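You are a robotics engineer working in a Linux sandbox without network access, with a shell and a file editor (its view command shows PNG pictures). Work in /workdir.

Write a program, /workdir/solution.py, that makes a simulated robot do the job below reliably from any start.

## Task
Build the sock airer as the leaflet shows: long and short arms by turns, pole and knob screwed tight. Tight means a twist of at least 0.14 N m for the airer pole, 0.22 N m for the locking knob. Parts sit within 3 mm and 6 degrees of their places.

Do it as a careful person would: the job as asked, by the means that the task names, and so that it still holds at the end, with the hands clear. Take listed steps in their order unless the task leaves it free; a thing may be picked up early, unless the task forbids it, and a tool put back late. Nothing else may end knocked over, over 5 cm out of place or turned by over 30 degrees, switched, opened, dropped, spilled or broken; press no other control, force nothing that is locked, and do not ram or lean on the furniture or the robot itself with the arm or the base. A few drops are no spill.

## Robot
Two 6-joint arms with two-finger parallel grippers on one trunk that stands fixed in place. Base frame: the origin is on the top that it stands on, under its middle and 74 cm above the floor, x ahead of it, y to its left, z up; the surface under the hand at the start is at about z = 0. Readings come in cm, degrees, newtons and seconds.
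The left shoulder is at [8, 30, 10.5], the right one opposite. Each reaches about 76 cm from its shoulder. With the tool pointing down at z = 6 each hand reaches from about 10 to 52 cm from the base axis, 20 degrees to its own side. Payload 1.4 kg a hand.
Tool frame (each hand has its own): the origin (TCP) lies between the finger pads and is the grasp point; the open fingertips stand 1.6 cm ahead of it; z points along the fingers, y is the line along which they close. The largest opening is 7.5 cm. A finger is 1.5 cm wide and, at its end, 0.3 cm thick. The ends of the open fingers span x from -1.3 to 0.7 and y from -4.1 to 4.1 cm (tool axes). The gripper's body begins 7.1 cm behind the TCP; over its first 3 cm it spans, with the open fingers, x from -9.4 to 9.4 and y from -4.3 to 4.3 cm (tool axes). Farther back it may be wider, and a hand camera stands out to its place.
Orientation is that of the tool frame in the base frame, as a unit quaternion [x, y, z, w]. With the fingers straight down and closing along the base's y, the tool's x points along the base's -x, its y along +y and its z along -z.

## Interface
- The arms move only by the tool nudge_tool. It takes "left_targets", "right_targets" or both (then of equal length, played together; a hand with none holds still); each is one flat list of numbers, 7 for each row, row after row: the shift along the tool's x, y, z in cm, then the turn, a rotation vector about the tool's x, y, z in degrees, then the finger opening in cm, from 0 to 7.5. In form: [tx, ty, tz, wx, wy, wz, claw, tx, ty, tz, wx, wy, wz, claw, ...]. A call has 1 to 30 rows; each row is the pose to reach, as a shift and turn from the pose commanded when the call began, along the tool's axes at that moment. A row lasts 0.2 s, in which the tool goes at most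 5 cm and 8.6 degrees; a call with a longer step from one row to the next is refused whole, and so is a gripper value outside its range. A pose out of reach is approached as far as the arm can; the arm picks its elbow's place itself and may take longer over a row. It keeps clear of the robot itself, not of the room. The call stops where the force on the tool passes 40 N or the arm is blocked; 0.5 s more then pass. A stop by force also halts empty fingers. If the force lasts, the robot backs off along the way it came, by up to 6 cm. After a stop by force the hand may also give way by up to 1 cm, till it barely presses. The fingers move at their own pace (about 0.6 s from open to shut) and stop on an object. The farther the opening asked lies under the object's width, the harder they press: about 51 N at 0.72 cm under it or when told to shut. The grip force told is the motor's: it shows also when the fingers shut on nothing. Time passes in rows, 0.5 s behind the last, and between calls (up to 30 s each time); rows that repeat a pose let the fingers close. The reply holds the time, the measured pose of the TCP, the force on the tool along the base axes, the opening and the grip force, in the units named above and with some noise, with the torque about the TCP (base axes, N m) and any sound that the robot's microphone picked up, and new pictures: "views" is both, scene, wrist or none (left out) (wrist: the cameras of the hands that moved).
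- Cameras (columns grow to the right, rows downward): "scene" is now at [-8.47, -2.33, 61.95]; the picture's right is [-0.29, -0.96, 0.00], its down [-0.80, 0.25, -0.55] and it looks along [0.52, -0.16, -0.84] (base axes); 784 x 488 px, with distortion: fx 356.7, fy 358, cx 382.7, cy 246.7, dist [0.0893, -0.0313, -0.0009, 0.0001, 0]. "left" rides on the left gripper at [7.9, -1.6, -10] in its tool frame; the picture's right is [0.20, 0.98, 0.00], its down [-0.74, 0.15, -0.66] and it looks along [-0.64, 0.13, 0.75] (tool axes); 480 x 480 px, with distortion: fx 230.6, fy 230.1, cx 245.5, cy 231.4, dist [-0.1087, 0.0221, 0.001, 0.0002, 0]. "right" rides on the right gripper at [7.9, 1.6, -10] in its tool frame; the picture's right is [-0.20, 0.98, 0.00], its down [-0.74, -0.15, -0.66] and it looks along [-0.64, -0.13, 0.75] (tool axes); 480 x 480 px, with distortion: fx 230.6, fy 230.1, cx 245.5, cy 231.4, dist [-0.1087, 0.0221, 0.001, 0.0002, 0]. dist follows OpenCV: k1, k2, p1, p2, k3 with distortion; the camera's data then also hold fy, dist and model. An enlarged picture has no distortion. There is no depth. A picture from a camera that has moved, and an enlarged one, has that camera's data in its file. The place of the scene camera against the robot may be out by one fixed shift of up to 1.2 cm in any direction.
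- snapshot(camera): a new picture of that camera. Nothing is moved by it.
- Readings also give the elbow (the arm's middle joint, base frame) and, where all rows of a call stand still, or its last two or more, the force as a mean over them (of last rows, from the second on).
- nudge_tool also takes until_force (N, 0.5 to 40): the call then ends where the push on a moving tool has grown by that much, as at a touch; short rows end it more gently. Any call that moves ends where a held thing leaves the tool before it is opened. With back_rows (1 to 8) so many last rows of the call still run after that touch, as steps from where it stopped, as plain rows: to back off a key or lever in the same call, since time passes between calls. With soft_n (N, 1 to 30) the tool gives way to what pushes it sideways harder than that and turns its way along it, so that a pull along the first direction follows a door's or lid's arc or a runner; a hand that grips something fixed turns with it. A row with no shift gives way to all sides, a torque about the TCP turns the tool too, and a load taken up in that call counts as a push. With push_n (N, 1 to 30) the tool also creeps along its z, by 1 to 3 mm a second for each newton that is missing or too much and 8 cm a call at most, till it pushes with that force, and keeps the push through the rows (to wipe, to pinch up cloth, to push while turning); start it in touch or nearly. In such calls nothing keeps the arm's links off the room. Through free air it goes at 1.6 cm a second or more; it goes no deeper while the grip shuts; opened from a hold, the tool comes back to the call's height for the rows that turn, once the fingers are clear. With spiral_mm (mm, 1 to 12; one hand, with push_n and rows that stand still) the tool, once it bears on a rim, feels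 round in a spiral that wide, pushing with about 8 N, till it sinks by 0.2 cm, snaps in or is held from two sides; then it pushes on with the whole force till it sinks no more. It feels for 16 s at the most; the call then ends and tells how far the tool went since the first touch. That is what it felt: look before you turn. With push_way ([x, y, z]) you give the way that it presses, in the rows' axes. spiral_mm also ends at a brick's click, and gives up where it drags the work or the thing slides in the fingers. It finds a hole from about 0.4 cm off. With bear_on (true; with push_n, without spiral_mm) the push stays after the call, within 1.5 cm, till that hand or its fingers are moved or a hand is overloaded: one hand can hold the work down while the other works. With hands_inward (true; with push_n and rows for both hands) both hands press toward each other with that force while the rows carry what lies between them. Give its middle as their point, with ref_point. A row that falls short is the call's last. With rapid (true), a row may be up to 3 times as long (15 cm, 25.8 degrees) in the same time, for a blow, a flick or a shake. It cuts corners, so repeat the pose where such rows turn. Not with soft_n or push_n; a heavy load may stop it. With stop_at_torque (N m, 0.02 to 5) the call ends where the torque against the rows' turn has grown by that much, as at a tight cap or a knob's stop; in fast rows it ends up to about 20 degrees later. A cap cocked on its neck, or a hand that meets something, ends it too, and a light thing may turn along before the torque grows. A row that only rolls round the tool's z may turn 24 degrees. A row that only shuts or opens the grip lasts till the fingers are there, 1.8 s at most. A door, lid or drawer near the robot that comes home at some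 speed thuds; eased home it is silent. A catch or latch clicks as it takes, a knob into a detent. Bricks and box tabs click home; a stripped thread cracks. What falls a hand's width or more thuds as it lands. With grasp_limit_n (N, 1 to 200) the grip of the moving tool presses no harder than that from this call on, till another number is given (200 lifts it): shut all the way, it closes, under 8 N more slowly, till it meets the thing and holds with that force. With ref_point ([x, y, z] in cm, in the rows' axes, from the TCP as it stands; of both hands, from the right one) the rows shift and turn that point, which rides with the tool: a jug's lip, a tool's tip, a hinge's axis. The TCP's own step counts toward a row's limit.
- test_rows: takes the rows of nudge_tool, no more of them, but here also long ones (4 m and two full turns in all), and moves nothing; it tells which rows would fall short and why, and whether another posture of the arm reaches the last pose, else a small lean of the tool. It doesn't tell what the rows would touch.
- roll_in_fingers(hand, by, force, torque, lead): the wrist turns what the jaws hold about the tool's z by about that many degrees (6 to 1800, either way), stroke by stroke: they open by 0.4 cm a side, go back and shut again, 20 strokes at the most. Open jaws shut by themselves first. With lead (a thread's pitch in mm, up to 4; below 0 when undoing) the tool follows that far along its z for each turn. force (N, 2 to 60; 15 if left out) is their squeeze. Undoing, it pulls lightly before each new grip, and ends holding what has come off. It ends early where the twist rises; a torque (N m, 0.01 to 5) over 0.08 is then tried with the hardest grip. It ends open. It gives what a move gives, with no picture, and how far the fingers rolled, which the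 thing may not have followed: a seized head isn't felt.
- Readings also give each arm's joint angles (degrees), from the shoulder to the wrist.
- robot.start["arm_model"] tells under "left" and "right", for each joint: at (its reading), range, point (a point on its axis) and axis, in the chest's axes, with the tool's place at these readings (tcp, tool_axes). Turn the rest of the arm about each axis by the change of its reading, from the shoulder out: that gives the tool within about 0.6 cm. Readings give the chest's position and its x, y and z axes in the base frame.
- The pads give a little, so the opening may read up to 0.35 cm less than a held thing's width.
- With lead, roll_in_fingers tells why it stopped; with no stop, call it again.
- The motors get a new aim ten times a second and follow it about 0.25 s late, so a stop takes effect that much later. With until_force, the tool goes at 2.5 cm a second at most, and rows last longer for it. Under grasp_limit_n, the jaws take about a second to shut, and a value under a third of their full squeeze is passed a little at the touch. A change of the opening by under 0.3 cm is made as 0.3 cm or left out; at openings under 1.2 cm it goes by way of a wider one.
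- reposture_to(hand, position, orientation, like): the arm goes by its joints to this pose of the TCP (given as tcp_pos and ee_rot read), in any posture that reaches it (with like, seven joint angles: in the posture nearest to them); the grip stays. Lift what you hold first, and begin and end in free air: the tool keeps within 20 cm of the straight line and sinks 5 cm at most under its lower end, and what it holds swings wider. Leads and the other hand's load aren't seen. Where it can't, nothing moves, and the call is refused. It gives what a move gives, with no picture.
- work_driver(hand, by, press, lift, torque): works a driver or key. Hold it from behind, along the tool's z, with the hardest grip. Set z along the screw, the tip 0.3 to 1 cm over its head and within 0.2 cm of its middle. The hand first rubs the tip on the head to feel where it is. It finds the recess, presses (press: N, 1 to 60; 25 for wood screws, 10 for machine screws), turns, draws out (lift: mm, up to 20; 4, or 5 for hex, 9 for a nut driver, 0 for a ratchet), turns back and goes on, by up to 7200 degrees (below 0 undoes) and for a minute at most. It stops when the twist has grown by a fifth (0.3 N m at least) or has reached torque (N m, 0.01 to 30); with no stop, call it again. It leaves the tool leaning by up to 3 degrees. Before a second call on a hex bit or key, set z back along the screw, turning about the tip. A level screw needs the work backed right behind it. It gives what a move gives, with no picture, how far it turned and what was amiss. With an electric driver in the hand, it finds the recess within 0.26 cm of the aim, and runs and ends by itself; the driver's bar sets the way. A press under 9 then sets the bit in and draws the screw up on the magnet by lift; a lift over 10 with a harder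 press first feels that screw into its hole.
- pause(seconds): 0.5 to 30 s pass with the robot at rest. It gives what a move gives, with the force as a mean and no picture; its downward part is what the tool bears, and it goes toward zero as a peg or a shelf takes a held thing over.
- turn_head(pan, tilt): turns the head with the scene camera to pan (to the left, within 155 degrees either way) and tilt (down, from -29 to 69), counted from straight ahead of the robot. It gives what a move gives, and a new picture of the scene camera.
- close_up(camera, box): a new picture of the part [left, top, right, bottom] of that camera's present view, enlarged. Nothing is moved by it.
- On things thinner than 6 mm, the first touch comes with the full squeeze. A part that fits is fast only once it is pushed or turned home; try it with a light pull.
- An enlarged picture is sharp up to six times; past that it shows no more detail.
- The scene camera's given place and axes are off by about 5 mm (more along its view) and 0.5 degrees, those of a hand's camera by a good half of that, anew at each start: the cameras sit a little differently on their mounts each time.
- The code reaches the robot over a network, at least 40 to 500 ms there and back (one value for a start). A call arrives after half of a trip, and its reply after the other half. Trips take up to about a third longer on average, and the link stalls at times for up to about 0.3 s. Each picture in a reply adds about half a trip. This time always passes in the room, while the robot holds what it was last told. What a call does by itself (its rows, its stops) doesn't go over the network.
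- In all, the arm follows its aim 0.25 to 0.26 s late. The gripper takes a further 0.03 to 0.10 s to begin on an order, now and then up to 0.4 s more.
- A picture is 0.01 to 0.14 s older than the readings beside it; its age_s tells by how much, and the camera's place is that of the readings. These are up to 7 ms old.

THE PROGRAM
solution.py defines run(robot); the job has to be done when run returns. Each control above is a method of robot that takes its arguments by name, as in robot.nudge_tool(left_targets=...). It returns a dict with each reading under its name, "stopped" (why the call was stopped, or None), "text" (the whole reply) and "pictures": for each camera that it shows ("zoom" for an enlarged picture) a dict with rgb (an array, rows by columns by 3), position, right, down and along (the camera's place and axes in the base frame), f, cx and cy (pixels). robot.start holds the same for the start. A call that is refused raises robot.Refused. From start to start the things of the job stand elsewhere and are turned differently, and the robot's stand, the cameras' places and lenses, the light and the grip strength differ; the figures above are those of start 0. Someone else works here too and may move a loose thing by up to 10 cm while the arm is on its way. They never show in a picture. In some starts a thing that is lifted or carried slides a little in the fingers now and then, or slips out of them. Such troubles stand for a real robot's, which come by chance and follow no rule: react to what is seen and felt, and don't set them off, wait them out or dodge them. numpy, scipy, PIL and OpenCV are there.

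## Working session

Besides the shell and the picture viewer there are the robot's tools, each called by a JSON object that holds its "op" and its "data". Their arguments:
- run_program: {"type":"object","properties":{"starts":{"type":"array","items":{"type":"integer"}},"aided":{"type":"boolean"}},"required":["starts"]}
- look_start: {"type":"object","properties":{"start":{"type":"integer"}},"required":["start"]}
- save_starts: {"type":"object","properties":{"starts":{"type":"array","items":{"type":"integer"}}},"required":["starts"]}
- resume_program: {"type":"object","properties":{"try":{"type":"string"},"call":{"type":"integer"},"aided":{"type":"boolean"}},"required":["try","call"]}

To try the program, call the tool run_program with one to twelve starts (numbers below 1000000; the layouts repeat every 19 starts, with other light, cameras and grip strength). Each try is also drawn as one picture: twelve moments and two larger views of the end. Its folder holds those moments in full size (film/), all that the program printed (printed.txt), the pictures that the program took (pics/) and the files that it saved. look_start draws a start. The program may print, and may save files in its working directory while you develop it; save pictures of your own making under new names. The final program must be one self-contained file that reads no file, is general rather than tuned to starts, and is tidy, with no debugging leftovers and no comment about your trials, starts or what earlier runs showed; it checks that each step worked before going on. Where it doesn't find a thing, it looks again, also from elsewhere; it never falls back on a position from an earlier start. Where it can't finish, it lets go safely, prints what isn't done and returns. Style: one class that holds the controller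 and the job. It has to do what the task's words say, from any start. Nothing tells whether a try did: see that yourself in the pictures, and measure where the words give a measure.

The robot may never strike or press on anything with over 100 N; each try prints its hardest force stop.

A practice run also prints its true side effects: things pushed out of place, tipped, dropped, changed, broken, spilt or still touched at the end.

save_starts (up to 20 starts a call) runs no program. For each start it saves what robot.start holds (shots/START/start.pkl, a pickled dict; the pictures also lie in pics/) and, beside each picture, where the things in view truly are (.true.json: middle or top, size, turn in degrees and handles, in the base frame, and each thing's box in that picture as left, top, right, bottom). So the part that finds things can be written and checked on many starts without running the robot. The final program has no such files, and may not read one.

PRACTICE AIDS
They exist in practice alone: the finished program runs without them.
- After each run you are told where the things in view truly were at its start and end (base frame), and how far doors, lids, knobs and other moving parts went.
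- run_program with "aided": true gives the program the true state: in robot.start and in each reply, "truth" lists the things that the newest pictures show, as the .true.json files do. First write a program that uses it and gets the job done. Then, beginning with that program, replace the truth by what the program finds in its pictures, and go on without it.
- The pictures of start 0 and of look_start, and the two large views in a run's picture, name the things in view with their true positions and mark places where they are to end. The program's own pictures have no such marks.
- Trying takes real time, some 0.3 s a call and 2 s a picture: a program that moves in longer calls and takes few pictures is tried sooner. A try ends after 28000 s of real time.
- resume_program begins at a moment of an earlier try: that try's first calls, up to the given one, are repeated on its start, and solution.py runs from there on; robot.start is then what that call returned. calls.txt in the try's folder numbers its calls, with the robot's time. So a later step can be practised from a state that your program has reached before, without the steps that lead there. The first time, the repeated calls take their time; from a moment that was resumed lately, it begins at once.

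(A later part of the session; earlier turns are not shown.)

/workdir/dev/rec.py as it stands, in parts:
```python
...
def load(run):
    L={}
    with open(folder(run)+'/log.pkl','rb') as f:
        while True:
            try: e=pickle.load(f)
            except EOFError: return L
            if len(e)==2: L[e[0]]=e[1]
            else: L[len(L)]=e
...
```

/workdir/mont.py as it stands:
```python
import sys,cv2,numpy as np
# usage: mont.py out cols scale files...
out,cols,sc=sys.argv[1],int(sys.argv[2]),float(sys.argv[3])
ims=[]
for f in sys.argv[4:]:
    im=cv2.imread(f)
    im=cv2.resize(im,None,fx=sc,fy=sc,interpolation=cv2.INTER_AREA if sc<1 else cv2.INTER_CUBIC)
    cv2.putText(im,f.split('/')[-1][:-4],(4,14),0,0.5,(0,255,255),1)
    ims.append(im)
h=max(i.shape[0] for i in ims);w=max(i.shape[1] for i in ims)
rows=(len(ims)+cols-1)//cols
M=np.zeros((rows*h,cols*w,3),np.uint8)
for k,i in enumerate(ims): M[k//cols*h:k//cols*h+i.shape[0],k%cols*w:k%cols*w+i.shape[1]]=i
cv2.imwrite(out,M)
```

```bash
cd /workdir; sed -n 1460,1800p solution.py
```

```text
    def reach_line(self):
        """The heading in which the right arm reaches to the airer."""
        return self.bearing("right", self.where("foot")[:3, 3])

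    def over(self, name, height):
        """The tool's pose that holds the part this far over its seat."""
        base = self.where(HANDLING[kind_of(name)].base)
        return base @ shift(z=height) @ self.seats[name] @ self.relation("right", name)[0]

    def offset(self, name):
        """How far the part's tip is from where it belongs, in the seat's axes."""
        how = HANDLING[kind_of(name)]
        return apply(inv(self.seats[name]) @ self.relation(name, how.base)[0], how.tip) - how.tip

    def mounted(self):
        return [name for name, part in self.parts.items() if part.parent not in (None, *HANDS)]

    def settle(self):
        """Allows for the play of the parts that lie loose on the airer. An arm sags a little in its pocket."""
        for name in self.mounted():
            if name in ARMS and name in self.done:
                self.put(name, "hub", self.seats[name] @ SAG, sigmas(1.2, 1.2, 0.04, 0.04))
            elif name not in THREADS:
                self.loosen(name, sigmas(0.5, 1.0, 0.02, 0.01))

    def watch(self, name, cameras=("right", "scene")):
        """Looks at a part and its place together."""
        how = HANDLING[kind_of(name)]
        points = [apply(self.where(name), how.tip), apply(self.where(how.base) @ self.seats[name], how.tip)]
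        if name in ARMS:
            points.append(apply(self.where(name), (2, 0, 0)))
        if self.parts[name].parent == "right":
            self.loosen(name, [0.002, 0.02, 0.002, 0.05, 0.01, 0.05], self.pads("right", name))
        self.loosen("foot", sigmas(0, 0, 0.03, 0))
        self.settle()
        names = list(dict.fromkeys([name, how.base, *self.mounted()]))
        seen = [len(self.look(camera, names, points, margin=3.5)) > 1 for camera in cameras]
        if not any(seen):
            raise Setback(f"the {name} and its place don't look as they should")

    def creep(self, name, low):
        """Lowers the held part in short steps, keeping its tip over its place against the joints' friction."""
        for _ in range(8):
            miss = self.offset(name)
            if miss[2] < low + 0.06 and norm(miss[:2]) < 0.055:
                break
            here, goal = self.where("right"), self.over(name, max(miss[2] - 0.2, low))
            self.move("right", between(shift(z=goal[2, 3] - here[2, 3]) @ here, goal, 0.6))

    def start_in(self, name):
        """Brings the held part over its place and lowers it till it is in by half a centimetre."""
        how = HANDLING[kind_of(name)]
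        self.travel("right", self.over(name, how.clear))
        self.check_hold("right", name)
        if not self.ready(name):
            raise Setback(f"the {name} has slid too far in the fingers")
        self.watch(name, ["right"])
        for _ in range(5):
            self.move("right", self.over(name, how.rim + 0.6), speed=1.0)
            self.watch(name)
            self.creep(name, how.rim + 0.1)
            self.move("right", shift(z=how.rim - 0.55 - self.offset(name)[2]) @ self.where("right"), speed=0.3)
            self.watch(name)
            if self.offset(name)[2] < how.rim - 0.2:
                return
        raise Setback(f"the {name} doesn't go in")

    def push_home(self, name):
        base = HANDLING[kind_of(name)].base
        for _ in range(4):
            self.move("right", self.over(name, -0.12), speed=0.6)
            self.watch(name)
            if self.offset(name)[2] < 0.1:
                return self.put(name, base, self.relation(name, base)[0], sigmas(0.5, 1, 0.02, 0.05))
        raise Setback(f"the {name} doesn't go home")

    def twist(self):
        """The torque against the right hand's clockwise turn round the airer's axis, in N m."""
        lever = (self.where("right") - self.where("pole"))[:3, 3] / 100
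        return self.now["right_wrist_torque"][2] + np.cross(lever, self.now["right_contact_force"])[2]

    def screw_grip(self, name, turned):
        """The tool's pose on a part on its thread, turned from the line of reach."""
        how = HANDLING[name]
        return (tool_pose(apply(self.where(name), how.point), self.reach_line() + turned, how.tilts[0])
                @ shift(z=-how.depth))

    def stroke(self, name, degrees, **options):
        """Turns the gripped part clockwise, following its thread."""
        lead, start = THREADS[name][0] / 360, self.where("right")
        stopped = self.move("right", *arc(start, self.where("pole"), -degrees, -lead * degrees), spin=8.0, **options)
        turned = wrap(tool_yaw(start) - tool_yaw(self.where("right")))
        self.parts[name].pose = self.parts[name].pose @ upright((0, 0, -lead * turned), -turned)
        return stopped

    def regrip(self, name, force):
        grip, here = self.screw_grip(name, HANDLING[name].aside), self.where("right")
        self.move("right", *arc(here, self.where("pole"), wrap(tool_yaw(grip) - tool_yaw(here)))[:-1], grip, spin=8.0)
        if abs(self.set_grip("right", 0, force) - HANDLING[name].width) > 0.4:
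            raise Setback(f"the right hand missed the {name}")

    def tighten(self, name, friction):
        """Turns on in short steps till the twist is well over what counts as tight. Tells whether it got there.
        No stop is used for this, as the arm springs back from one and would undo the turn."""
        tight, twists = THREADS[name][1], [0.0]
        for _ in range(28):
            self.stroke(name, 2.5)
            twists.append(self.twist() - friction)
            if np.mean(twists[-3:]) > 1.9 * tight or np.sum(np.array(twists) > 1.4 * tight) > 8:
                break
        print(f"The {name} took a twist of {np.mean(twists[-3:]):.2f} N m.")
        return np.mean(twists[-3:]) > 1.3 * tight

    def screw(self, name):
        """Turns the part down its thread, stroke by stroke, and tightens it on its seat."""
        how, stop, frictions = HANDLING[name], 0.22, []
        if self.parts[name].parent == "right":
            self.put(name, how.base, self.seats[name] @ shift(z=self.offset(name)[2]), sigmas(0.1, 0, 0.01, 0.05))
        else:
            self.arms["right"].hold = self.holds[name][0]
            self.travel("right", self.away("right", self.screw_grip(name, 0), 5), how.gape)
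            self.watch(name)
            self.move("right", self.screw_grip(name, 0), speed=1.0)
            self.regrip(name, 35)
        for count in range(70):
            stopped = self.stroke(name, 2 * how.aside, stop_at_torque=stop)
            if not stopped:
                frictions.append(self.twist())
            self.set_grip("right", how.width + 1.2)
            if stopped or count % 10 == 0:
                self.loosen(name, sigmas(0, 13 * (name == "knob"), 0, 0.1))
                self.watch(name, ["right"])
            self.regrip(name, 35)
            if stopped and self.offset(name)[2] < 0.25:
                if self.tighten(name, np.median(frictions or [0.1])):
                    return
                self.set_grip("right", how.width + 1.2)
                self.regrip(name, 35)
            stop = min(stop + 0.03 * stopped, 0.4)
        raise Setback(f"the {name} doesn't come tight")

    def aside(self, name):
        """The heading, from the line of reach, at which an arm goes in. No long arm is to point at a near shoulder."""
        distance = norm(self.where("foot")[:2, 3] - self.arms["right"].points[0, :2])
        return np.interp(distance, (19, 24), (18, ARM.aside)) if "short" in name else ARM.aside

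    def pocket(self, name):
        """The seat of the next free pocket for this arm, and how far it lies to the left of where it is wanted."""
        taken = {round(heading(self.seats[n]) / 45) % 8: kind_of(n) for n in self.mounted() if n in ARMS}
        wanted = self.reach_line() + self.aside(name) - heading(self.where("hub"))
        ahead = {k: (45 * k - wanted + 35) % 360 - 35 for k in range(8) if k not in taken
                 and all((k - j) % 2 == (kind != kind_of(name)) for j, kind in taken.items())}
        k = min(ahead, key=ahead.get)
        return turn("z", 45 * k) @ shift(ARM_ROOT, 0, ARM.seat), ahead[k]

    def swing(self, degrees):
        """Turns the hub clockwise by an arm that lies loosely between the fingers."""
        self.set_grip("right", 1.5)
        self.move("right", *arc(self.where("right"), self.where("hub"), -degrees - 6 * np.sign(degrees)))
        self.parts["hub"].pose = self.parts["hub"].pose @ turn("z", -degrees)
        self.loosen("hub", sigmas(0, 3, 0, 0))

    def turn_hub(self, degrees):
        """Comes back to whichever arm on the hub is handiest, and turns the hub clockwise by it."""
        hub, hold = self.where("hub"), self.holds["long"][0]
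        gaps, options = self.gauge("right", ["hub", *ARMS]), []
        for name, yaw in product(set(self.mounted()) & set(ARMS), (0, 180)):
            grasp = tool_pose((6, 0, -0.6), yaw, 30) @ shift(z=-hold.depth)
            ends = [hub @ turn("z", -t * degrees) @ self.seats[name] @ grasp for t in (0, 1.1)]
            options.append((min(self.ease("right", end, gaps, hold.gape) for end in ends) - yaw / 900, name, grasp))
        _, name, grasp = max(options, key=lambda option: option[0])
        self.arms["right"].hold = hold
        self.travel("right", self.away("right", self.where(name) @ grasp, 5), hold.gape)
        self.watch(name)
        self.move("right", self.where(name) @ grasp, speed=1.0)
        self.swing(degrees)
        self.withdraw("right", 5)
        self.watch(name)

    def present_pocket(self, name):
        """Turns the hub till a pocket for this arm is within reach. An arm that lies on the airer is laid aside."""
        for _ in range(6):
            if self.pocket(name)[1] < 25:
                return
            if name not in self.parts:
                self.find(name)
            if self.parts[name].parent or self.where(name)[2, 3] > 12:
                self.fetch(name)
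                self.put_away("right")
            else:
                self.turn_hub(np.clip(wrap(self.pocket(name)[1]), -45, 45))
        raise Setback("the hub doesn't turn")

    def seated(self, name):
        """Whether the part is on its seat, or on its thread on the way there."""
        how = HANDLING[kind_of(name)]
        miss = (inv(self.seats[name]) @ self.relation(name, how.base)[0])[:3, 3]
        slack = how.rim if name in THREADS.keys() - self.done else 0
        return norm(miss[:2]) < 0.3 and abs(miss[2]) < 0.25 + slack and lean(self.where(name)) < 6

    def mount(self, name):
        """Fits one part, and sees that it stays on its seat with the hand off it."""
        how = HANDLING[kind_of(name)]
        if name not in self.mounted():
            if name in ARMS:
                self.present_pocket(name)
            self.fetch(name)
            facing = tool_yaw(self.where(how.base) @ self.relation("right", name)[0])
            self.seats[name] = (self.pocket(name)[0] if name in ARMS
                                else upright((0, 0, how.seat), self.reach_line() + how.aside - facing))
            self.start_in(name)
            if name not in THREADS:
                self.push_home(name)
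            if name in ARMS:
                following = [arm for arm in ARMS if arm not in self.mounted()]
                ahead = self.pocket(following[0])[1] if following else self.aside(name)
                if ahead > 15:
                    self.swing(min(ahead, 95))
        if name in THREADS:
            self.screw(name)
        self.withdraw("right", 5)
        self.loosen(name, sigmas(0.5, 0, 0.02, 0.1))
        self.watch(name)
        if not self.seated(name):
            raise Setback(f"the {name} doesn't sit right")
        self.done.add(name)

    # ------------------------------------------------------------ the job as a whole

    def retreat(self, hand):
        """Lifts a held part out of its place, or opens an empty hand and draws it back from things."""
        name, here, hold = self.held(hand), self.where(hand), self.arms[hand].hold
        if name in self.seats and norm(self.offset(name)[:2]) < 1.5:
            rise = HANDLING[kind_of(name)].clear - self.offset(name)[2]
            self.move(hand, shift(z=max(rise, 0)) @ here, speed=1.0)
        elif hold and not name:
            self.set_grip(hand, hold.gape)
            gaps = self.gauge(hand)
            ways = [here, self.away(hand, here, back=5), self.away(hand, here, up=4)]
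            self.move(hand, max(ways, key=lambda way: min(gaps(self.inverse(hand, way)[0], hold.gape).min(), 3)))

    def verify(self, name, picture):
        """Looks whether a part is where it was. One that was let go near its seat may have fallen into it."""
        base, shape, screwed = HANDLING[kind_of(name)].base, self.shapes[kind_of(name)], name in THREADS
        if name not in self.parts and name in self.seats and base in ("foot", *self.done):
            self.put(name, base, self.seats[name] @ shift(z=0.5 * screwed), sigmas(2, 1, 0.05, 0.4 if screwed else 0.1))
        if name not in self.parts:
            return
        mounted, spin = name in self.mounted(), 13 * (shape.period == 45)
        doubts = [sigmas(0, spin, 0, 0), sigmas(4, spin + 2, 0.3, 0.6)] if mounted else [sigmas(1, spin + 1, 0.2, 0.1)]
        if not self.spot(name, "scene", doubts, need=0.58):
            self.forget(name)
        elif mounted and name not in self.done:
            if self.tint(name, "scene", picture, colour_maps(picture["rgb"])[shape.colour]) < 0.6:
                self.forget(name)
            elif not self.seated(name):
                self.put(name, None, self.where(name), sigmas(2, 2, 0.3, 0.3))
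            elif not screwed:
                self.done.add(name)

    def review(self):
        """Looks the bench and the airer over, but for the parts that are held or pinned down by others."""
        for hand in HANDS:
            self.park(hand)
        self.face()
        if not self.spot("foot", "scene", [sigmas(0, 0, 0.2, 0), sigmas(0, 0, 5, 0)]):
            raise Setback("the foot isn't where it was")
        fixed = {self.held(hand) for hand in HANDS} | (self.done & set(THREADS))
        if self.done & set(ARMS):
            self.settle()
            self.read_hub()
            fixed |= {"hub", *ARMS} if "cover" in self.done else {"hub"}
        picture = self.snapshot("scene")
        for name in ORDER:
            if name not in fixed:
                self.verify(name, picture)
        self.take_stock("scene")

    def recover(self):
        """Gets back to a known state after a setback."""
        for hand in HANDS:
            name = self.held(hand)
            if name and not self.grips(hand):
                self.forget(name)
        for hand in sorted(HANDS, key=lambda hand: self.held(hand) is not None):
            self.retreat(hand)
            if self.held(hand):
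                try:
                    self.check_hold(hand, self.held(hand))
                except Setback:
                    self.put_away(hand)
        self.review()

    def next_part(self):
        """The leaflet's next part. Of like arms, one that was begun comes first, then the nearest to the airer."""
        def distance(name):
            if name not in self.parts or self.parts[name].parent or name in self.seats:
                return 0
            return norm((self.where(name) - self.where("foot"))[:2, 3])

        left = [name for name in ORDER if name not in self.done]
        return min((name for name in left if kind_of(name) == kind_of(left[0])), key=distance)

    def build(self):
        """Fits part after part, recovering from each setback, till all is done or nothing helps."""
        setbacks, troubled = 0, False
        while len(self.done) < len(ORDER) and setbacks < 10:
            try:
                if "foot" not in self.parts:
                    self.survey()
                elif troubled:
                    self.recover()
                troubled = False
                name = self.next_part()
                self.mount(name)
                print(f"The {name} is fitted.")
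                if name in ARMS and self.done >= set(ARMS):
                    self.review()
                setbacks = 0
            except (Setback, self.robot.Refused) as setback:
                print(f"Setback: {setback}.")
                setbacks, troubled = setbacks + 1, True

    def finish(self):
        """Lets go of everything, takes the hands clear and tells how the job stands."""
        for hand in HANDS:
            with suppress(Setback, self.robot.Refused):
                self.retreat(hand)
                if self.held(hand):
                    self.put_away(hand)
                self.park(hand)
        missing = [name for name in ORDER if name not in self.done or not self.seated(name)]
        print("Not fitted: " + ", ".join(missing) + "." if missing else "The airer is built.")


def run(robot):
    airer = SockAirer(robot)
    airer.build()
    airer.finish()
```

View /workdir/runs/024_start137/film.png

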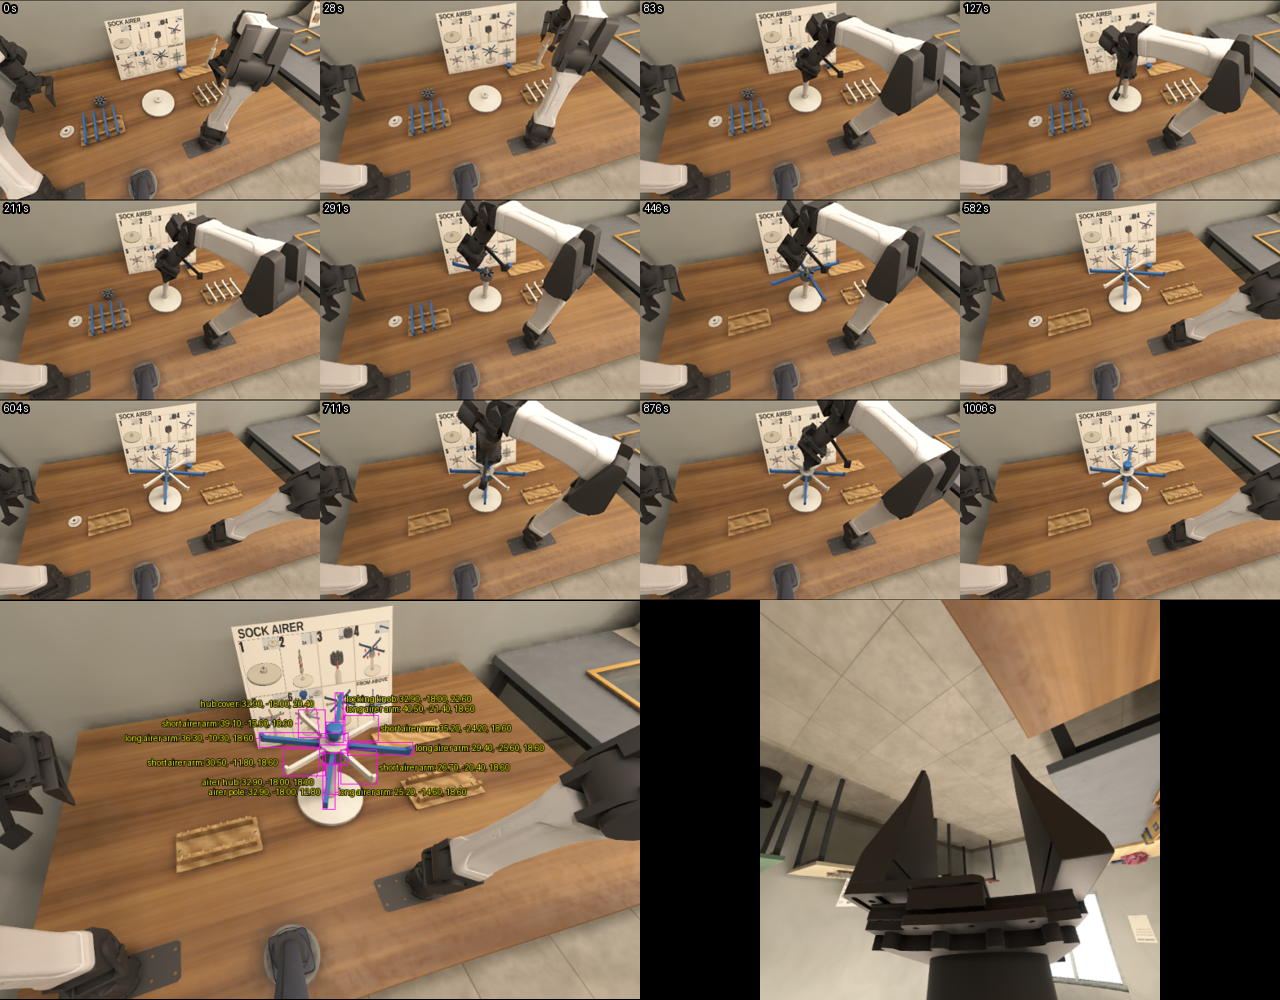

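```bash
cd /workdir; ls runs/024_start137; grep -n -i "stop" runs/024_start137/calls.txt | grep -v stop_at_torque | head; cat /tmp/calls.py; cat dev/dbg.py; cat dev/sol_dev.py
```

```text
calls.txt
film
film.png
pics
printed.txt
solution.py
import sys; sys.path.insert(0,'/workdir/dev')
import rec,numpy as np
L=rec.load(sys.argv[1]); a,b=int(sys.argv[2]),int(sys.argv[3])
for n in range(a,b+1):
    if n not in L: continue
    name,kw,r,f=L[n]
    if isinstance(r,str): print(n,name,'REFUSED',r); continue
    if name!='nudge_tool': print(n,name,kw,list(f.values())[0].split('/')[-1] if f else ''); continue
    h='left' if 'left_targets' in kw else 'right'; t=np.array(kw[h+'_targets']).reshape(-1,7)
    print(n,h[0],len(t),'rows',t[-1].round(1).tolist(),{k:v for k,v in kw.items() if 'targets' not in k} or '','tcp',r[h+'_tcp_pos'],'F',r[h+'_contact_force'],'o',r[h+'_opening'],'g',r[h+'_grip_force'],(r['stopped'] or '')[:150],*[l for l in r['text'].split('\n') if 'sound' in l or 'hear' in l])
import os,json,pickle,traceback,sys
from airer import *
import rec
from rec import Rec
np.set_printoptions(linewidth=200,suppress=True)
class Dev(SockAirer):
    out='ov'; logf=None
    def log(s,*a):
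        if s.robot.robot is None: print(*a); return
        if Dev.logf is None: Dev.logf=open('dev.txt','w')
        print(*a,file=Dev.logf,flush=True)
    def note(s,camera,picture,shares,surprise):
        n=s.robot.n
        if getattr(s,'quiet',0): return
        s.log(f'[{n}] fit {camera} x{picture["f"]/s.lenses[camera]["f"]:.1f}',' '.join(f'{k.replace(" ","")}:{v:.2f}' for k,v in shares.items() if v or k==next(iter(shares))),f'sur {surprise:.1f}')
        if s.robot.robot is not None and n<=s.robot.upto: return
        im=picture['rgb'][:,:,::-1].copy()
        for k,name in enumerate(shares):
            pts,_=s.edges_of(name,camera,picture)
            for a in project(picture,apply(s.relation(name,camera+' camera')[0],pts)): cv2.circle(im,(int(a[0]*16),int(a[1]*16)),10,[(0,0,255),(0,255,0),(0,255,255)][min(k,2)],-1,cv2.LINE_AA,4)
        os.makedirs(s.out,exist_ok=True); f=f'{s.out}/{n:04d}.jpg'
        if getattr(s,'lastn',None)==n: s.k+=1; f=f'{s.out}/{n:04d}_{s.k}.jpg'
        else: s.k=0
        s.lastn=n; cv2.imwrite(f,im)
    def note_state(s,tag,name,rel):
        seat=s.seats.get(name) if rel else None
        h=rel if rel in HANDS else s.parts[name].parent if s.parts[name].parent in HANDS else 'right'; r=s.now
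        m,g=s.relation(name,rel); sd=np.sqrt(np.diag(g@s.cov@g.T))
        if rel in HANDS:
            hold=s.arms[rel].hold; d=to_step(inv(hold.pose)@inv(m)); txt=f'{rel} dev {d[3:].round(2)} {np.degrees(d[:3]).round(1)}'
        elif seat is not None: txt=f'off {s.offset(name).round(2)} {np.degrees(to_step(inv(seat)@m)[:3]).round(1)}'
        else: txt=f'at {m[:3,3].round(2)}'
        s.log(f'[{s.robot.n}] {tag} {name} {txt} sd {sd[3:].max():.2f} F{r[h+"_contact_force"]} Tz {r[h+"_wrist_torque"][2]} o{r[h+"_opening"]} g{r[h+"_grip_force"]}',r['stopped'] or '',*[l for l in r['text'].split('\n') if 'sound' in l or 'hear' in l])
    def show(s,name,rel=None):
        m,g=s.relation(name,rel); st=to_step(m); sd=np.sqrt(np.diag(g@s.cov@g.T))
        s.log(f'   {name}@{rel}',st[3:].round(2),np.degrees(st[:3]).round(1),'sd',sd[3:].round(3),np.degrees(sd[:3]).round(2))
    def truth(s,*names):
        for t in s.robot.snapshot(camera='scene').get('truth') or []:
            if any(n in t['name'] for n in names): s.log('   TRUE',t['name'],t['centre'],t['yaw'],t['tilt'],t['foot_top_z'])
    def checkpoint(s,tag):
        s.log(f'== checkpoint {tag} call {s.robot.n} t={s.now["time_s"]}')
        if s.robot.robot is None: return
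        d={k:v for k,v in s.__dict__.items() if k not in('robot','shapes','holds')}; d=dict(d,parts={n:SimpleNamespace(**{k:v for k,v in vars(p).items() if k!='shape'}) for n,p in s.parts.items()})
        pickle.dump((s.robot.n,d),open(f'ck_{tag.replace(" ","")}.pkl','wb'))
    @classmethod
    def restore(c,robot,run,tag,upto=0,replay=None):
        n,d=pickle.load(open(rec.folder(run)+f'/ck_{tag.replace(" ","")}.pkl','rb'))
        s=c.__new__(c); s.__dict__.update(d); s.shapes=make_shapes(); s.holds={k:make_holds(k) for k in HANDLING}
        if not hasattr(s,'done'):
            s.done={n for n in s.parts if s.parts[n].parent not in (None,*HANDS)}
            for a in s.arms.values(): a.hold=None
        s.__dict__.setdefault('refuted',[])
        for hand,arm in s.arms.items():
            arm.__dict__.setdefault('barred',[])
            arm.unfolded = s.unfold(hand, arm.tool); arm.senses = np.sign(wrap(s.unfold(hand, s.forward(hand, arm.zero + 5)[0]) - arm.unfolded))
        for k,p in s.parts.items(): p.shape=s.shapes[kind_of(k)]
        s.robot=Rec(robot,(replay or run) if upto else None,upto,n); return s
    def mount(s,name):
        s.checkpoint(name); s.cur=name; return super().mount(name)
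    def pick(s,hand,name,hold):
        s.log(f'-- pick {name} {hand} from {s.parts[name].parent}',s.desc(name),'hold',hold.pose[:3,3].round(1),f'tilt {180-lean(hold.pose):.0f}','proper'*hold.proper); return super().pick(hand,name,hold)
    def desc(s,name):
        m=s.where(name); return f'mid {apply(m,s.parts[name].shape.middle).round(1)} lean {lean(m):.0f} low {lowest(s.parts[name].shape,m):.1f} x {m[:3,0].round(2)}'
    def identify(s,name,fallen,camera,picture):
        ok=super().identify(name,fallen,camera,picture)
        if fallen: s.log(f'-- identify {name} {camera}:',s.desc(name) if ok else None)
        return ok
    def weigh(s,name,guess,camera,picture,*a):
        s.quiet=True; r=super().weigh(name,guess,camera,picture,*a); s.quiet=False
        if r[0]>getattr(s,'bestev',{}).get(s.robot.n,0):
            s.bestev={s.robot.n:r[0]}; b=s.belief(); s.believe(tuple(copy(x) for x in r[1])); s.note(camera,picture,{name:r[0]},guess.rest); s.believe(b)
        return r
    def tint(s,name,*a):
        t=super().tint(name,*a)
        if not getattr(s,'quiet',0): s.log(f'   tint {name} {t:.2f}')
        return t
    def recover(s):
        s.log('== RECOVER',s.why); s.checkpoint(f'rec{s.robot.n}'); super().recover()
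        if s.robot.start.get('truth') is not None:
            for t in s.robot.snapshot(camera='scene').get('truth') or []:
                if 'leaf' not in t['name'] and (t['tilt'] and t['tilt']>4 or kind_of(getattr(s,'cur','pole')) in t['name'] and (s.cur not in ARMS or t['foot_top_z'][0]<1 or 1.3<t['foot_top_z'][0]<16.4)): s.log('   TRUE',t['name'],t['centre'],t['yaw'],t['tilt'],t['foot_top_z'])
        s.log('   missing',[n for n in ORDER if n not in s.parts],'done',len(s.done))
    hazard=0; drops=0
    def play(s,hand,postures,grip=None,**o):
        name=s.held(hand)
        if name and s.hazard and s.drops>0 and len(postures)>2 and s.grips(hand) and not s.grips(OTHER[hand]):
            k=int(s.rng.exponential(1/s.hazard*(s.bias.get(kind_of(name),1))))+1
            if k<len(postures):
                s.drops-=1; super().play(hand,postures[:k]); s.log(f'!! INJECT drop {name}',s.desc(name)); s.set_grip(hand,min(OPEN,s.arms[hand].hold.width+1.5))
                raise Setback('injected drop')
        return super().play(hand,postures,grip,**o)
    why=''
_init=Setback.__init__
def _i(e,*a): Dev.why=a[0]; _init(e,*a)
Setback.__init__=_i
def whole(s,drops=0,hazard=1/60,seed=None,bias={}):
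    import time,builtins; t=time.time(); c=time.process_time()
    s.drops,s.hazard,s.bias=drops,hazard,bias; s.rng=np.random.default_rng(seed if seed is not None else abs(hash(os.getcwd()))%99999)
    import airer
    def pr(*a):
        s.log('PRINT',*a)
        if 'is fitted' not in a[0]: builtins.print(*(x[:110] for x in a))
    airer.print=pr
    try: s.build(); s.finish()
    except Exception:
        print(traceback.format_exc()[-700:]); s.log(traceback.format_exc())
    s.checkpoint('end'); print(f'real {time.time()-t:.0f} cpu {time.process_time()-c:.0f}')
import sys; sys.path.insert(0,'/workdir/dev')
from dbg import *
def run(robot): whole(Dev(Rec(robot)))
```

```bash
cd /workdir; head -c 600 runs/024_start137/calls.txt; echo; awk '{ if ($0 ~ /left/) print }' runs/024_start137/calls.txt | cut -c1-220 | tail -50; ls runs/024_start137/pics | head -5;  ls runs/024_start137/pics | wc -l; ls runs/024_start137/film
```

```text
1 1.9 s nudge_tool
2 6.1 s nudge_tool
3 7.2 s turn_head
4 7.4 s close_up
5 8.0 s close_up
6 8.5 s close_up
7 9.1 s close_up
8 10.1 s close_up
9 10.9 s close_up
10 11.8 s close_up
11 12.6 s close_up
12 13.2 s close_up
13 15.4 s close_up
14 17.5 s close_up
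15 19.4 s close_up
16 21.3 s close_up
17 21.8 s close_up
18 22.5 s snapshot
19 23.6 s nudge_tool
20 28.5 s nudge_tool
21 28.5 s close_up
22 30.4 s nudge_tool
23 30.5 s close_up
24 32.0 s nudge_tool
25 34.0 s nudge_tool
26 36.0 s nudge_tool
27 36.1 s close_up
28 36.3 s close_up
29 43.5 s nudge_tool
30 43.6 s close_up
31 43.9 s close_up
32 45.5 
000_left.json
000_left.png
000_right.json
000_right.png
000_scene.json
480
00_0s.png
01_28s.png
02_83s.png
03_127s.png
04_211s.png
05_291s.png
06_446s.png
07_582s.png
08_604s.png
09_711s.png
10_876s.png
11_1006s.png
```

```bash
cd /workdir; awk '$2>575 && $2<640' runs/024_start137/calls.txt | tr '\n' ';'; ls runs/024_start137/pics | grep -v json | tail -70 | tr '\n' ' '
```

```text
419 579.7 s nudge_tool;420 580.5 s nudge_tool;421 580.6 s close_up;422 580.9 s snapshot;423 581.1 s close_up;424 581.9 s snapshot;425 582.0 s close_up;426 582.2 s close_up;427 582.4 s close_up;428 582.6 s close_up;429 582.8 s close_up;430 583.0 s close_up;431 583.1 s close_up;432 583.4 s close_up;433 583.5 s close_up;434 583.8 s close_up;435 584.2 s snapshot;436 585.4 s nudge_tool;437 587.3 s nudge_tool;438 587.4 s close_up;439 589.5 s nudge_tool;440 589.6 s close_up;441 591.2 s nudge_tool;442 592.0 s nudge_tool;443 592.8 s nudge_tool;444 593.7 s nudge_tool;445 595.6 s nudge_tool;446 596.4 s nudge_tool;447 597.2 s nudge_tool;448 598.0 s nudge_tool;449 600.2 s nudge_tool;450 600.3 s close_up;451 600.6 s snapshot;452 600.8 s close_up;453 601.6 s snapshot;454 601.8 s close_up;455 601.9 s close_up;456 602.1 s close_up;457 602.3 s close_up;458 602.5 s close_up;459 602.6 s close_up;460 602.8 s close_up;461 603.0 s close_up;462 603.2 s close_up;463 603.5 s close_up;464 603.9 s snapshot;465 605.8 s nudge_tool;466 605.9 s close_up;467 608.1 s nudge_tool;468 608.2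 s close_up;469 609.7 s nudge_tool;470 611.1 s nudge_tool;471 613.1 s nudge_tool;472 613.2 s close_up;473 616.7 s nudge_tool;474 616.8 s close_up;475 618.9 s nudge_tool;476 619.9 s nudge_tool;477 621.7 s nudge_tool;478 621.8 s close_up;479 625.3 s nudge_tool;480 626.3 s nudge_tool;481 634.7 s nudge_tool;482 638.5 s nudge_tool;483 638.5 s close_up;465_scene.png 466_zoom.png 467_scene.png 468_zoom.png 469_zoom.png 470_zoom.png 471_zoom.png 472_zoom.png 473_zoom.png 474_zoom.png 475_zoom.png 476_zoom.png 477_zoom.png 478_scene.png 481_zoom.png 483_zoom.png 493_zoom.png 494_scene.png 495_zoom.png 496_scene.png 497_zoom.png 498_zoom.png 499_zoom.png 500_zoom.png 501_zoom.png 502_zoom.png 503_zoom.png 504_zoom.png 505_zoom.png 506_zoom.png 507_scene.png 509_zoom.png 511_zoom.png 515_zoom.png 517_zoom.png 521_zoom.png 527_zoom.png 529_zoom.png 533_zoom.png 535_zoom.png 536_zoom.png 537_zoom.png 538_zoom.png 540_zoom.png 541_zoom.png 546_zoom.png 547_zoom.png 549_zoom.png 550_zoom.png 554_zoom.png 555_zoom.png 557_zoom.png 558_zoom.png 562_zoom.png 563_zoom.png 566_zoom.png 568_zoom.png 572_zoom.png 574_zoom.png 575_zoom.png 577_zoom.png 578_zoom.png 588_zoom.png 589_zoom.png 593_zoom.png 636_zoom.png 679_zoom.png 709_zoom.png 733_zoom.png 734_zoom.png 
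```

```bash
cd /workdir; P=runs/024_start137/pics; python mont.py ov/m.png 3 0.8 $P/481_zoom.png $P/483_zoom.png $P/493_zoom.png $P/509_zoom.png $P/511_zoom.png $P/515_zoom.png; cat $P/483_zoom.json; cat dev/rec.py
```

```text
{"position": [22.62, 26.86, 12.92], "right": [0.0525, 0.9976, -0.0444], "down": [0.5987, 0.0042, 0.801], "along": [0.7993, -0.0686, -0.5971], "f": 858.7, "cx": 230.1, "cy": 491.3, "age_s": 0.027}"""development only: record replies / replay them. log = {n: (name,kw,reply|refusal,picture files)}"""
import pickle,os,cv2,numpy as np,copy,glob
class Refused(Exception): pass
def strip(r):
    r=dict(r)
    if 'pictures' in r: r['pictures']={c:{k:v for k,v in p.items() if k!='rgb'} for c,p in r['pictures'].items()}
    return r
class Rec:
    def __init__(s,robot,replay=None,upto=0,n=0):
        s.robot=robot; s.Refused=robot.Refused if robot else Refused
        s.old=load(replay) if replay else None; s.upto=upto; s.n=n
        s.f=open('log.pkl','wb') if robot else None
        if n: return
        if s.old: s.start=fill(s.old[0]); s.put(s.old[0])
        else: s.start=robot.start; s.put(s.entry('start',{},robot.start))
    def entry(s,name,kw,r):
        files={}
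        for c,p in (r.get('pictures') or {}).items():
            os.makedirs('img',exist_ok=True)
            files[c]=os.path.abspath(f'img/{s.n:04d}_{c}.png'); cv2.imwrite(files[c],p['rgb'][:,:,::-1],[cv2.IMWRITE_PNG_COMPRESSION,1])
        return (name,kw,strip(r),files)
    def put(s,e):
        if s.f: pickle.dump((s.n,e),s.f); s.f.flush()
    def __getattr__(s,name):
        def call(**kw):
            s.n+=1
            if s.old and s.n<=s.upto:
                if s.n not in s.old: raise SystemExit('log ends')
                e=s.old[s.n]
                if e[0]!=name: raise SystemExit(f'replay diverges at {s.n}: {name} vs {e[0]}')
                s.put(e)
                if isinstance(e[2],str): raise s.Refused(e[2])
                return fill(e)
            if s.robot is None: raise SystemExit('replay done')
            try: r=getattr(s.robot,name)(**kw)
            except s.Refused as x:
                s.put((name,kw,str(x),{})); raise
            s.put(s.entry(name,kw,r)); return r
        return call
def folder(run): return glob.glob(f'/workdir/runs/{int(run):03d}_*' if isinstance(run,int) else f'/workdir/runs/{run}')[0]
def load(run):
    L={}
    with open(folder(run)+'/log.pkl','rb') as f:
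        while True:
            try: e=pickle.load(f)
            except EOFError: return L
            if len(e)==2: L[e[0]]=e[1]
            else: L[len(L)]=e
def fill(e):
    r=copy.deepcopy(e[2])
    for c,f in e[3].items(): r['pictures'][c]['rgb']=cv2.imread(f)[:,:,::-1].copy()
    return r
```

View /workdir/ov/m.png

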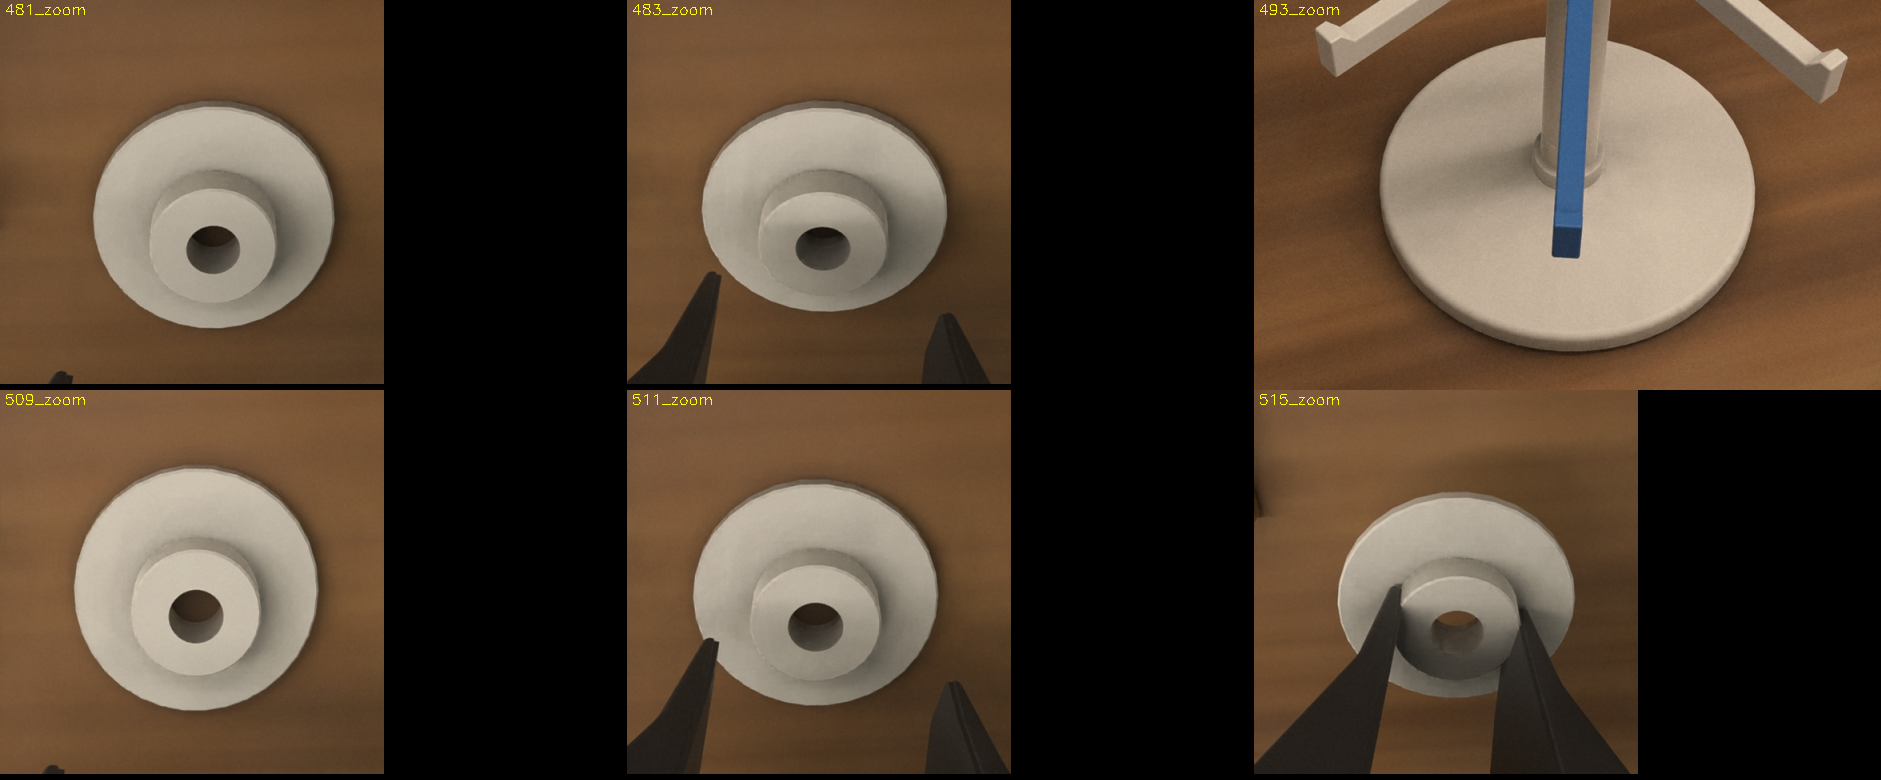

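```bash
cd /workdir; cp solution.py dev/fallback_024.py; cat > solution.py <<'E'
def run(robot):
    print(robot.start["text"][:1500])
E
```

```text
(no output)
```

{"op": "resume_program", "data": {"try": "024_start137", "call": 444}}

```text
start 137: the program ran to its end; ended at 594 s after 0 calls; force stops 1, the hardest at 40 N; side effects: airer cover is still touched; picture: runs/025_start137/film.png
truly, at the start (base frame, cm): airer hub middle [43.2, 9.7, 1.6], turned 16.0 degrees; long airer arm middle [29.4, 17.6, 3.0], turned 0.0 degrees; long airer arm middle [29.4, 13.2, 3.0], turned 0.0 degrees; long airer arm middle [29.4, 8.8, 3.0], turned 0.0 degrees; long airer arm middle [29.4, 4.4, 3.0], turned 0.0 degrees; short airer arm middle [27.6, -40.4, 3.0], turned 0.0 degrees; short airer arm middle [27.6, -44.8, 3.0], turned 0.0 degrees; short airer arm middle [27.6, -49.2, 3.0], turned 0.0 degrees; short airer arm middle [27.6, -53.6, 3.0], turned 0.0 degrees; hub cover middle [32.6, 26.0, 0.7], turned 126.0 degrees; airer pole middle [47.5, -55.5, 10.4], turned -90.0 degrees; locking knob middle [50.1, -38.3, 2.6], turned 86.0 degrees; airer foot middle [33.0, -18.0, 2.3], turned -90.0 degrees
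truly, at the end (base frame, cm): airer hub middle [33.0, -18.0, 18.0], turned 69.0 degrees; long airer arm middle [36.0, -10.2, 18.4], turned 69.0 degrees; long airer arm middle [40.9, -21.0, 18.4], turned -21.0 degrees; long airer arm middle [30.0, -25.9, 18.4], turned -111.0 degrees; long airer arm middle [25.2, -15.0, 18.4], turned 159.0 degrees; short airer arm middle [30.3, -12.0, 18.5], turned 114.0 degrees; short airer arm middle [27.0, -20.8, 18.5], turned -156.0 degrees; short airer arm middle [35.8, -24.1, 18.5], turned -66.0 degrees; short airer arm middle [39.1, -15.3, 18.5], turned 24.0 degrees; hub cover middle [32.6, 26.1, 0.7], turned 127.0 degrees; airer pole middle [33.0, -18.0, 12.8], turned -86.0 degrees; locking knob middle [50.1, -38.3, 2.6], turned 86.0 degrees; airer foot middle [33.0, -18.0, 2.3], turned -90.0 degrees
time_s: 593.7
left_tcp_pos: [32.85, 26.12, 2.2]
left_ee_rot: [0.131, 0.985, -0.016, 0.109]
left_contact_force: [2.0, 0.1, 6.0]
left_mean force: [-2.68, 0.26, 22.89]
left_wrist_torque: [0.1, 0.11, -0.01]
left_opening: 3.48
left_grip_force: 3.3
left_joint angles: [8.3, 2.4, 0.0, 125.4, 39.6, 88.3, -6.6]
left_elbow: [9.1, 29.49, 36.92]
right_tcp_pos: [-12.4, -66.01, 18.03]
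right_ee_rot: [0.828, 0.522, -0.182, 0.096]
right_contact_force: [-0.6, -2.9, 2.8]
right_mean force: [1.58, 2.48, -0.57]
right_wrist_torque: [0.03, -0.02, -0.01]
right_opening: 2.64
right_grip_force: 0.0
right_joint angles: [-116.3, 18.4, 0.0, 71.0, 66.8, 91.4, -1.1]
right_elbow: [1.39, -39.28, 35.61]
left joints allow a turn about the tool's z of: [110.0, -130.0]
chest position: [0.01, -0.01, 10.52]
chest axes: [[1.0, 0.0, 0.0001], [0.0, 1.0, 0.0001], [-0.0001, -0.0001, 1.0]]
head pan, tilt: [-16.0, 54.9]
stops so far: 1, the hardest at 40 N
stopped in row 1 (left hand): the force on the tool passed its limit at 40 N (the readings are from after the stop); the commanded pose is now the measured one
```

{"op": "resume_program", "data": {"try": "024_start137", "call": 443}}

```text
start 137: the program ran to its end; ended at 593 s after 0 calls; force stops 0; side effects: airer cover is still touched; picture: runs/026_start137/film.png
truly, at the start (base frame, cm): airer hub middle [43.2, 9.7, 1.6], turned 16.0 degrees; long airer arm middle [29.4, 17.6, 3.0], turned 0.0 degrees; long airer arm middle [29.4, 13.2, 3.0], turned 0.0 degrees; long airer arm middle [29.4, 8.8, 3.0], turned 0.0 degrees; long airer arm middle [29.4, 4.4, 3.0], turned 0.0 degrees; short airer arm middle [27.6, -40.4, 3.0], turned 0.0 degrees; short airer arm middle [27.6, -44.8, 3.0], turned 0.0 degrees; short airer arm middle [27.6, -49.2, 3.0], turned 0.0 degrees; short airer arm middle [27.6, -53.6, 3.0], turned 0.0 degrees; hub cover middle [32.6, 26.0, 0.7], turned 126.0 degrees; airer pole middle [47.5, -55.5, 10.4], turned -90.0 degrees; locking knob middle [50.1, -38.3, 2.6], turned 86.0 degrees; airer foot middle [33.0, -18.0, 2.3], turned -90.0 degrees
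truly, at the end (base frame, cm): airer hub middle [33.0, -18.0, 18.0], turned 69.0 degrees; long airer arm middle [36.0, -10.2, 18.4], turned 69.0 degrees; long airer arm middle [40.9, -21.0, 18.4], turned -21.0 degrees; long airer arm middle [30.0, -25.9, 18.4], turned -111.0 degrees; long airer arm middle [25.2, -15.0, 18.4], turned 159.0 degrees; short airer arm middle [30.3, -12.0, 18.5], turned 114.0 degrees; short airer arm middle [27.0, -20.8, 18.5], turned -156.0 degrees; short airer arm middle [35.8, -24.1, 18.5], turned -66.0 degrees; short airer arm middle [39.1, -15.3, 18.5], turned 24.0 degrees; hub cover middle [32.6, 26.0, 0.7], turned 126.0 degrees; airer pole middle [33.0, -18.0, 12.8], turned -86.0 degrees; locking knob middle [50.1, -38.3, 2.6], turned 86.0 degrees; airer foot middle [33.0, -18.0, 2.3], turned -90.0 degrees
time_s: 592.8
left_tcp_pos: [32.73, 26.13, 2.05]
left_ee_rot: [0.13, 0.986, -0.017, 0.108]
left_contact_force: [-3.4, 1.1, 22.2]
left_wrist_torque: [-0.06, 0.2, 0.04]
left_opening: 4.72
left_grip_force: 0.1
left_joint angles: [8.3, 2.5, 0.0, 125.6, 39.5, 88.3, -6.6]
left_elbow: [9.1, 29.5, 36.92]
right_tcp_pos: [-12.42, -66.04, 18.09]
right_ee_rot: [0.828, 0.522, -0.183, 0.097]
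right_contact_force: [1.7, 2.7, -1.1]
right_wrist_torque: [0.04, -0.02, 0.02]
right_opening: 2.64
right_grip_force: 0.0
right_joint angles: [-116.4, 18.4, 0.0, 70.9, 66.8, 91.4, -1.1]
right_elbow: [1.4, -39.28, 35.51]
left joints allow a turn about the tool's z of: [110.0, -130.0]
chest position: [0.01, -0.01, 10.52]
chest axes: [[1.0, 0.0, 0.0002], [0.0, 1.0, 0.0002], [-0.0002, -0.0002, 1.0]]
head pan, tilt: [-16.0, 54.9]
```

```bash
cd /workdir; cp dev/fallback_024.py solution.py; cat > /tmp/pickf.py <<'E'
import sys,re,glob; sys.path.insert(0,'/workdir/dev')
import rec,numpy as np,collections
S=collections.defaultdict(list)
for d in sorted(glob.glob('/workdir/runs/023_*')+glob.glob('/workdir/runs/021_*')):
    L=rec.load(d.split('/')[-1])
    for n,(name,kw,r,f) in L.items():
        if name=='nudge_tool' and kw.get('grasp_limit_n')==40 and not isinstance(r,str):
            h='left' if 'left_targets' in kw else 'right'
            k=n-1; Fs=[]
            while L[k][0]=='nudge_tool': Fs.append(L[k][2][h+'_contact_force'][2]); k-=1
            while L[k][0]!='nudge_tool': k-=1
            f0=L[k][2][h+'_contact_force'][2]
            o=r[h+'_opening']; kind={1:'arm',2:'pole',3:'cover',6:'hub',5:'hub'}.get(round(o+0.1 if o<2.3 else o),'?')
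            if 2.3<=o<2.7: kind='pole'
            if 3.12<o<3.7: kind='knob'
            S[kind,h].append((f0,Fs[::-1],r[h+'_contact_force'][2],r[h+'_tcp_pos'][2]))
for k,v in S.items():
    print(k,len(v),'n moves',np.bincount([len(x[1]) for x in v]),'F before grip pct',np.percentile([x[1][-1] for x in v],[0,50,90,100]).round(0),'after',np.percentile([x[2] for x in v],[0,50,90,100]).round(0))
    for x in v:
        if max(x[1]+[x[2]])>11: print('    ',x)
E
python /tmp/pickf.py
```

```text
('pole', 'right') 54 n moves [ 0 31 13 10] F before grip pct [-4. -0.  3.  4.] after [-4.  0.  4.  6.]
('hub', 'right') 24 n moves [ 0 16  4  4] F before grip pct [-2.  0.  2.  3.] after [-1.  1.  4.  6.]
('arm', 'right') 198 n moves [  0 141  40  17] F before grip pct [-3.  1.  2. 15.] after [-2.  0.  3. 13.]
     (3.3, [7.0, 10.4, 15.3], 13.2, 1.77)
('cover', 'right') 17 n moves [ 0 11  3  3] F before grip pct [ 0.  2.  8. 18.] after [-0.  2.  8. 17.]
     (2.5, [4.8, 6.6, 11.2], 8.3, 1.97)
     (0.5, [6.1, 13.8, 18.0], 17.2, 1.88)
('knob', 'right') 18 n moves [ 0 12  4  2] F before grip pct [-2.  0.  2. 14.] after [-1.  0.  2. 11.]
     (-0.7, [11.2, 12.2, 14.3], 10.7, 2.35)
     (2.2, [17.8, -0.3, -0.4], 0.3, 3.02)
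('hub', 'left') 5 n moves [0 3 1 1] F before grip pct [-2. -0.  2.  2.] after [0. 1. 4. 4.]
('?', 'right') 15 n moves [ 0  0  3 12] F before grip pct [-0.  1.  3.  6.] after [-2. -0.  2.  6.]
('arm', 'left') 16 n moves [ 0 10  3  3] F before grip pct [-4.  2.  3. 12.] after [-1.  1.  2. 13.]
     (2.9, [5.3, 8.2, 11.9], 12.9, 1.96)
('pole', 'left') 33 n moves [ 0 16 15  2] F before grip pct [-5. -1.  2.  3.] after [-1.  0.  3.  4.]
('cover', 'left') 6 n moves [0 5 0 1] F before grip pct [-0.  2.  4.  5.] after [-0.  2.  3.  4.]
('knob', 'left') 1 n moves [0 1] F before grip pct [0. 0. 0. 0.] after [-1. -1. -1. -1.]
```

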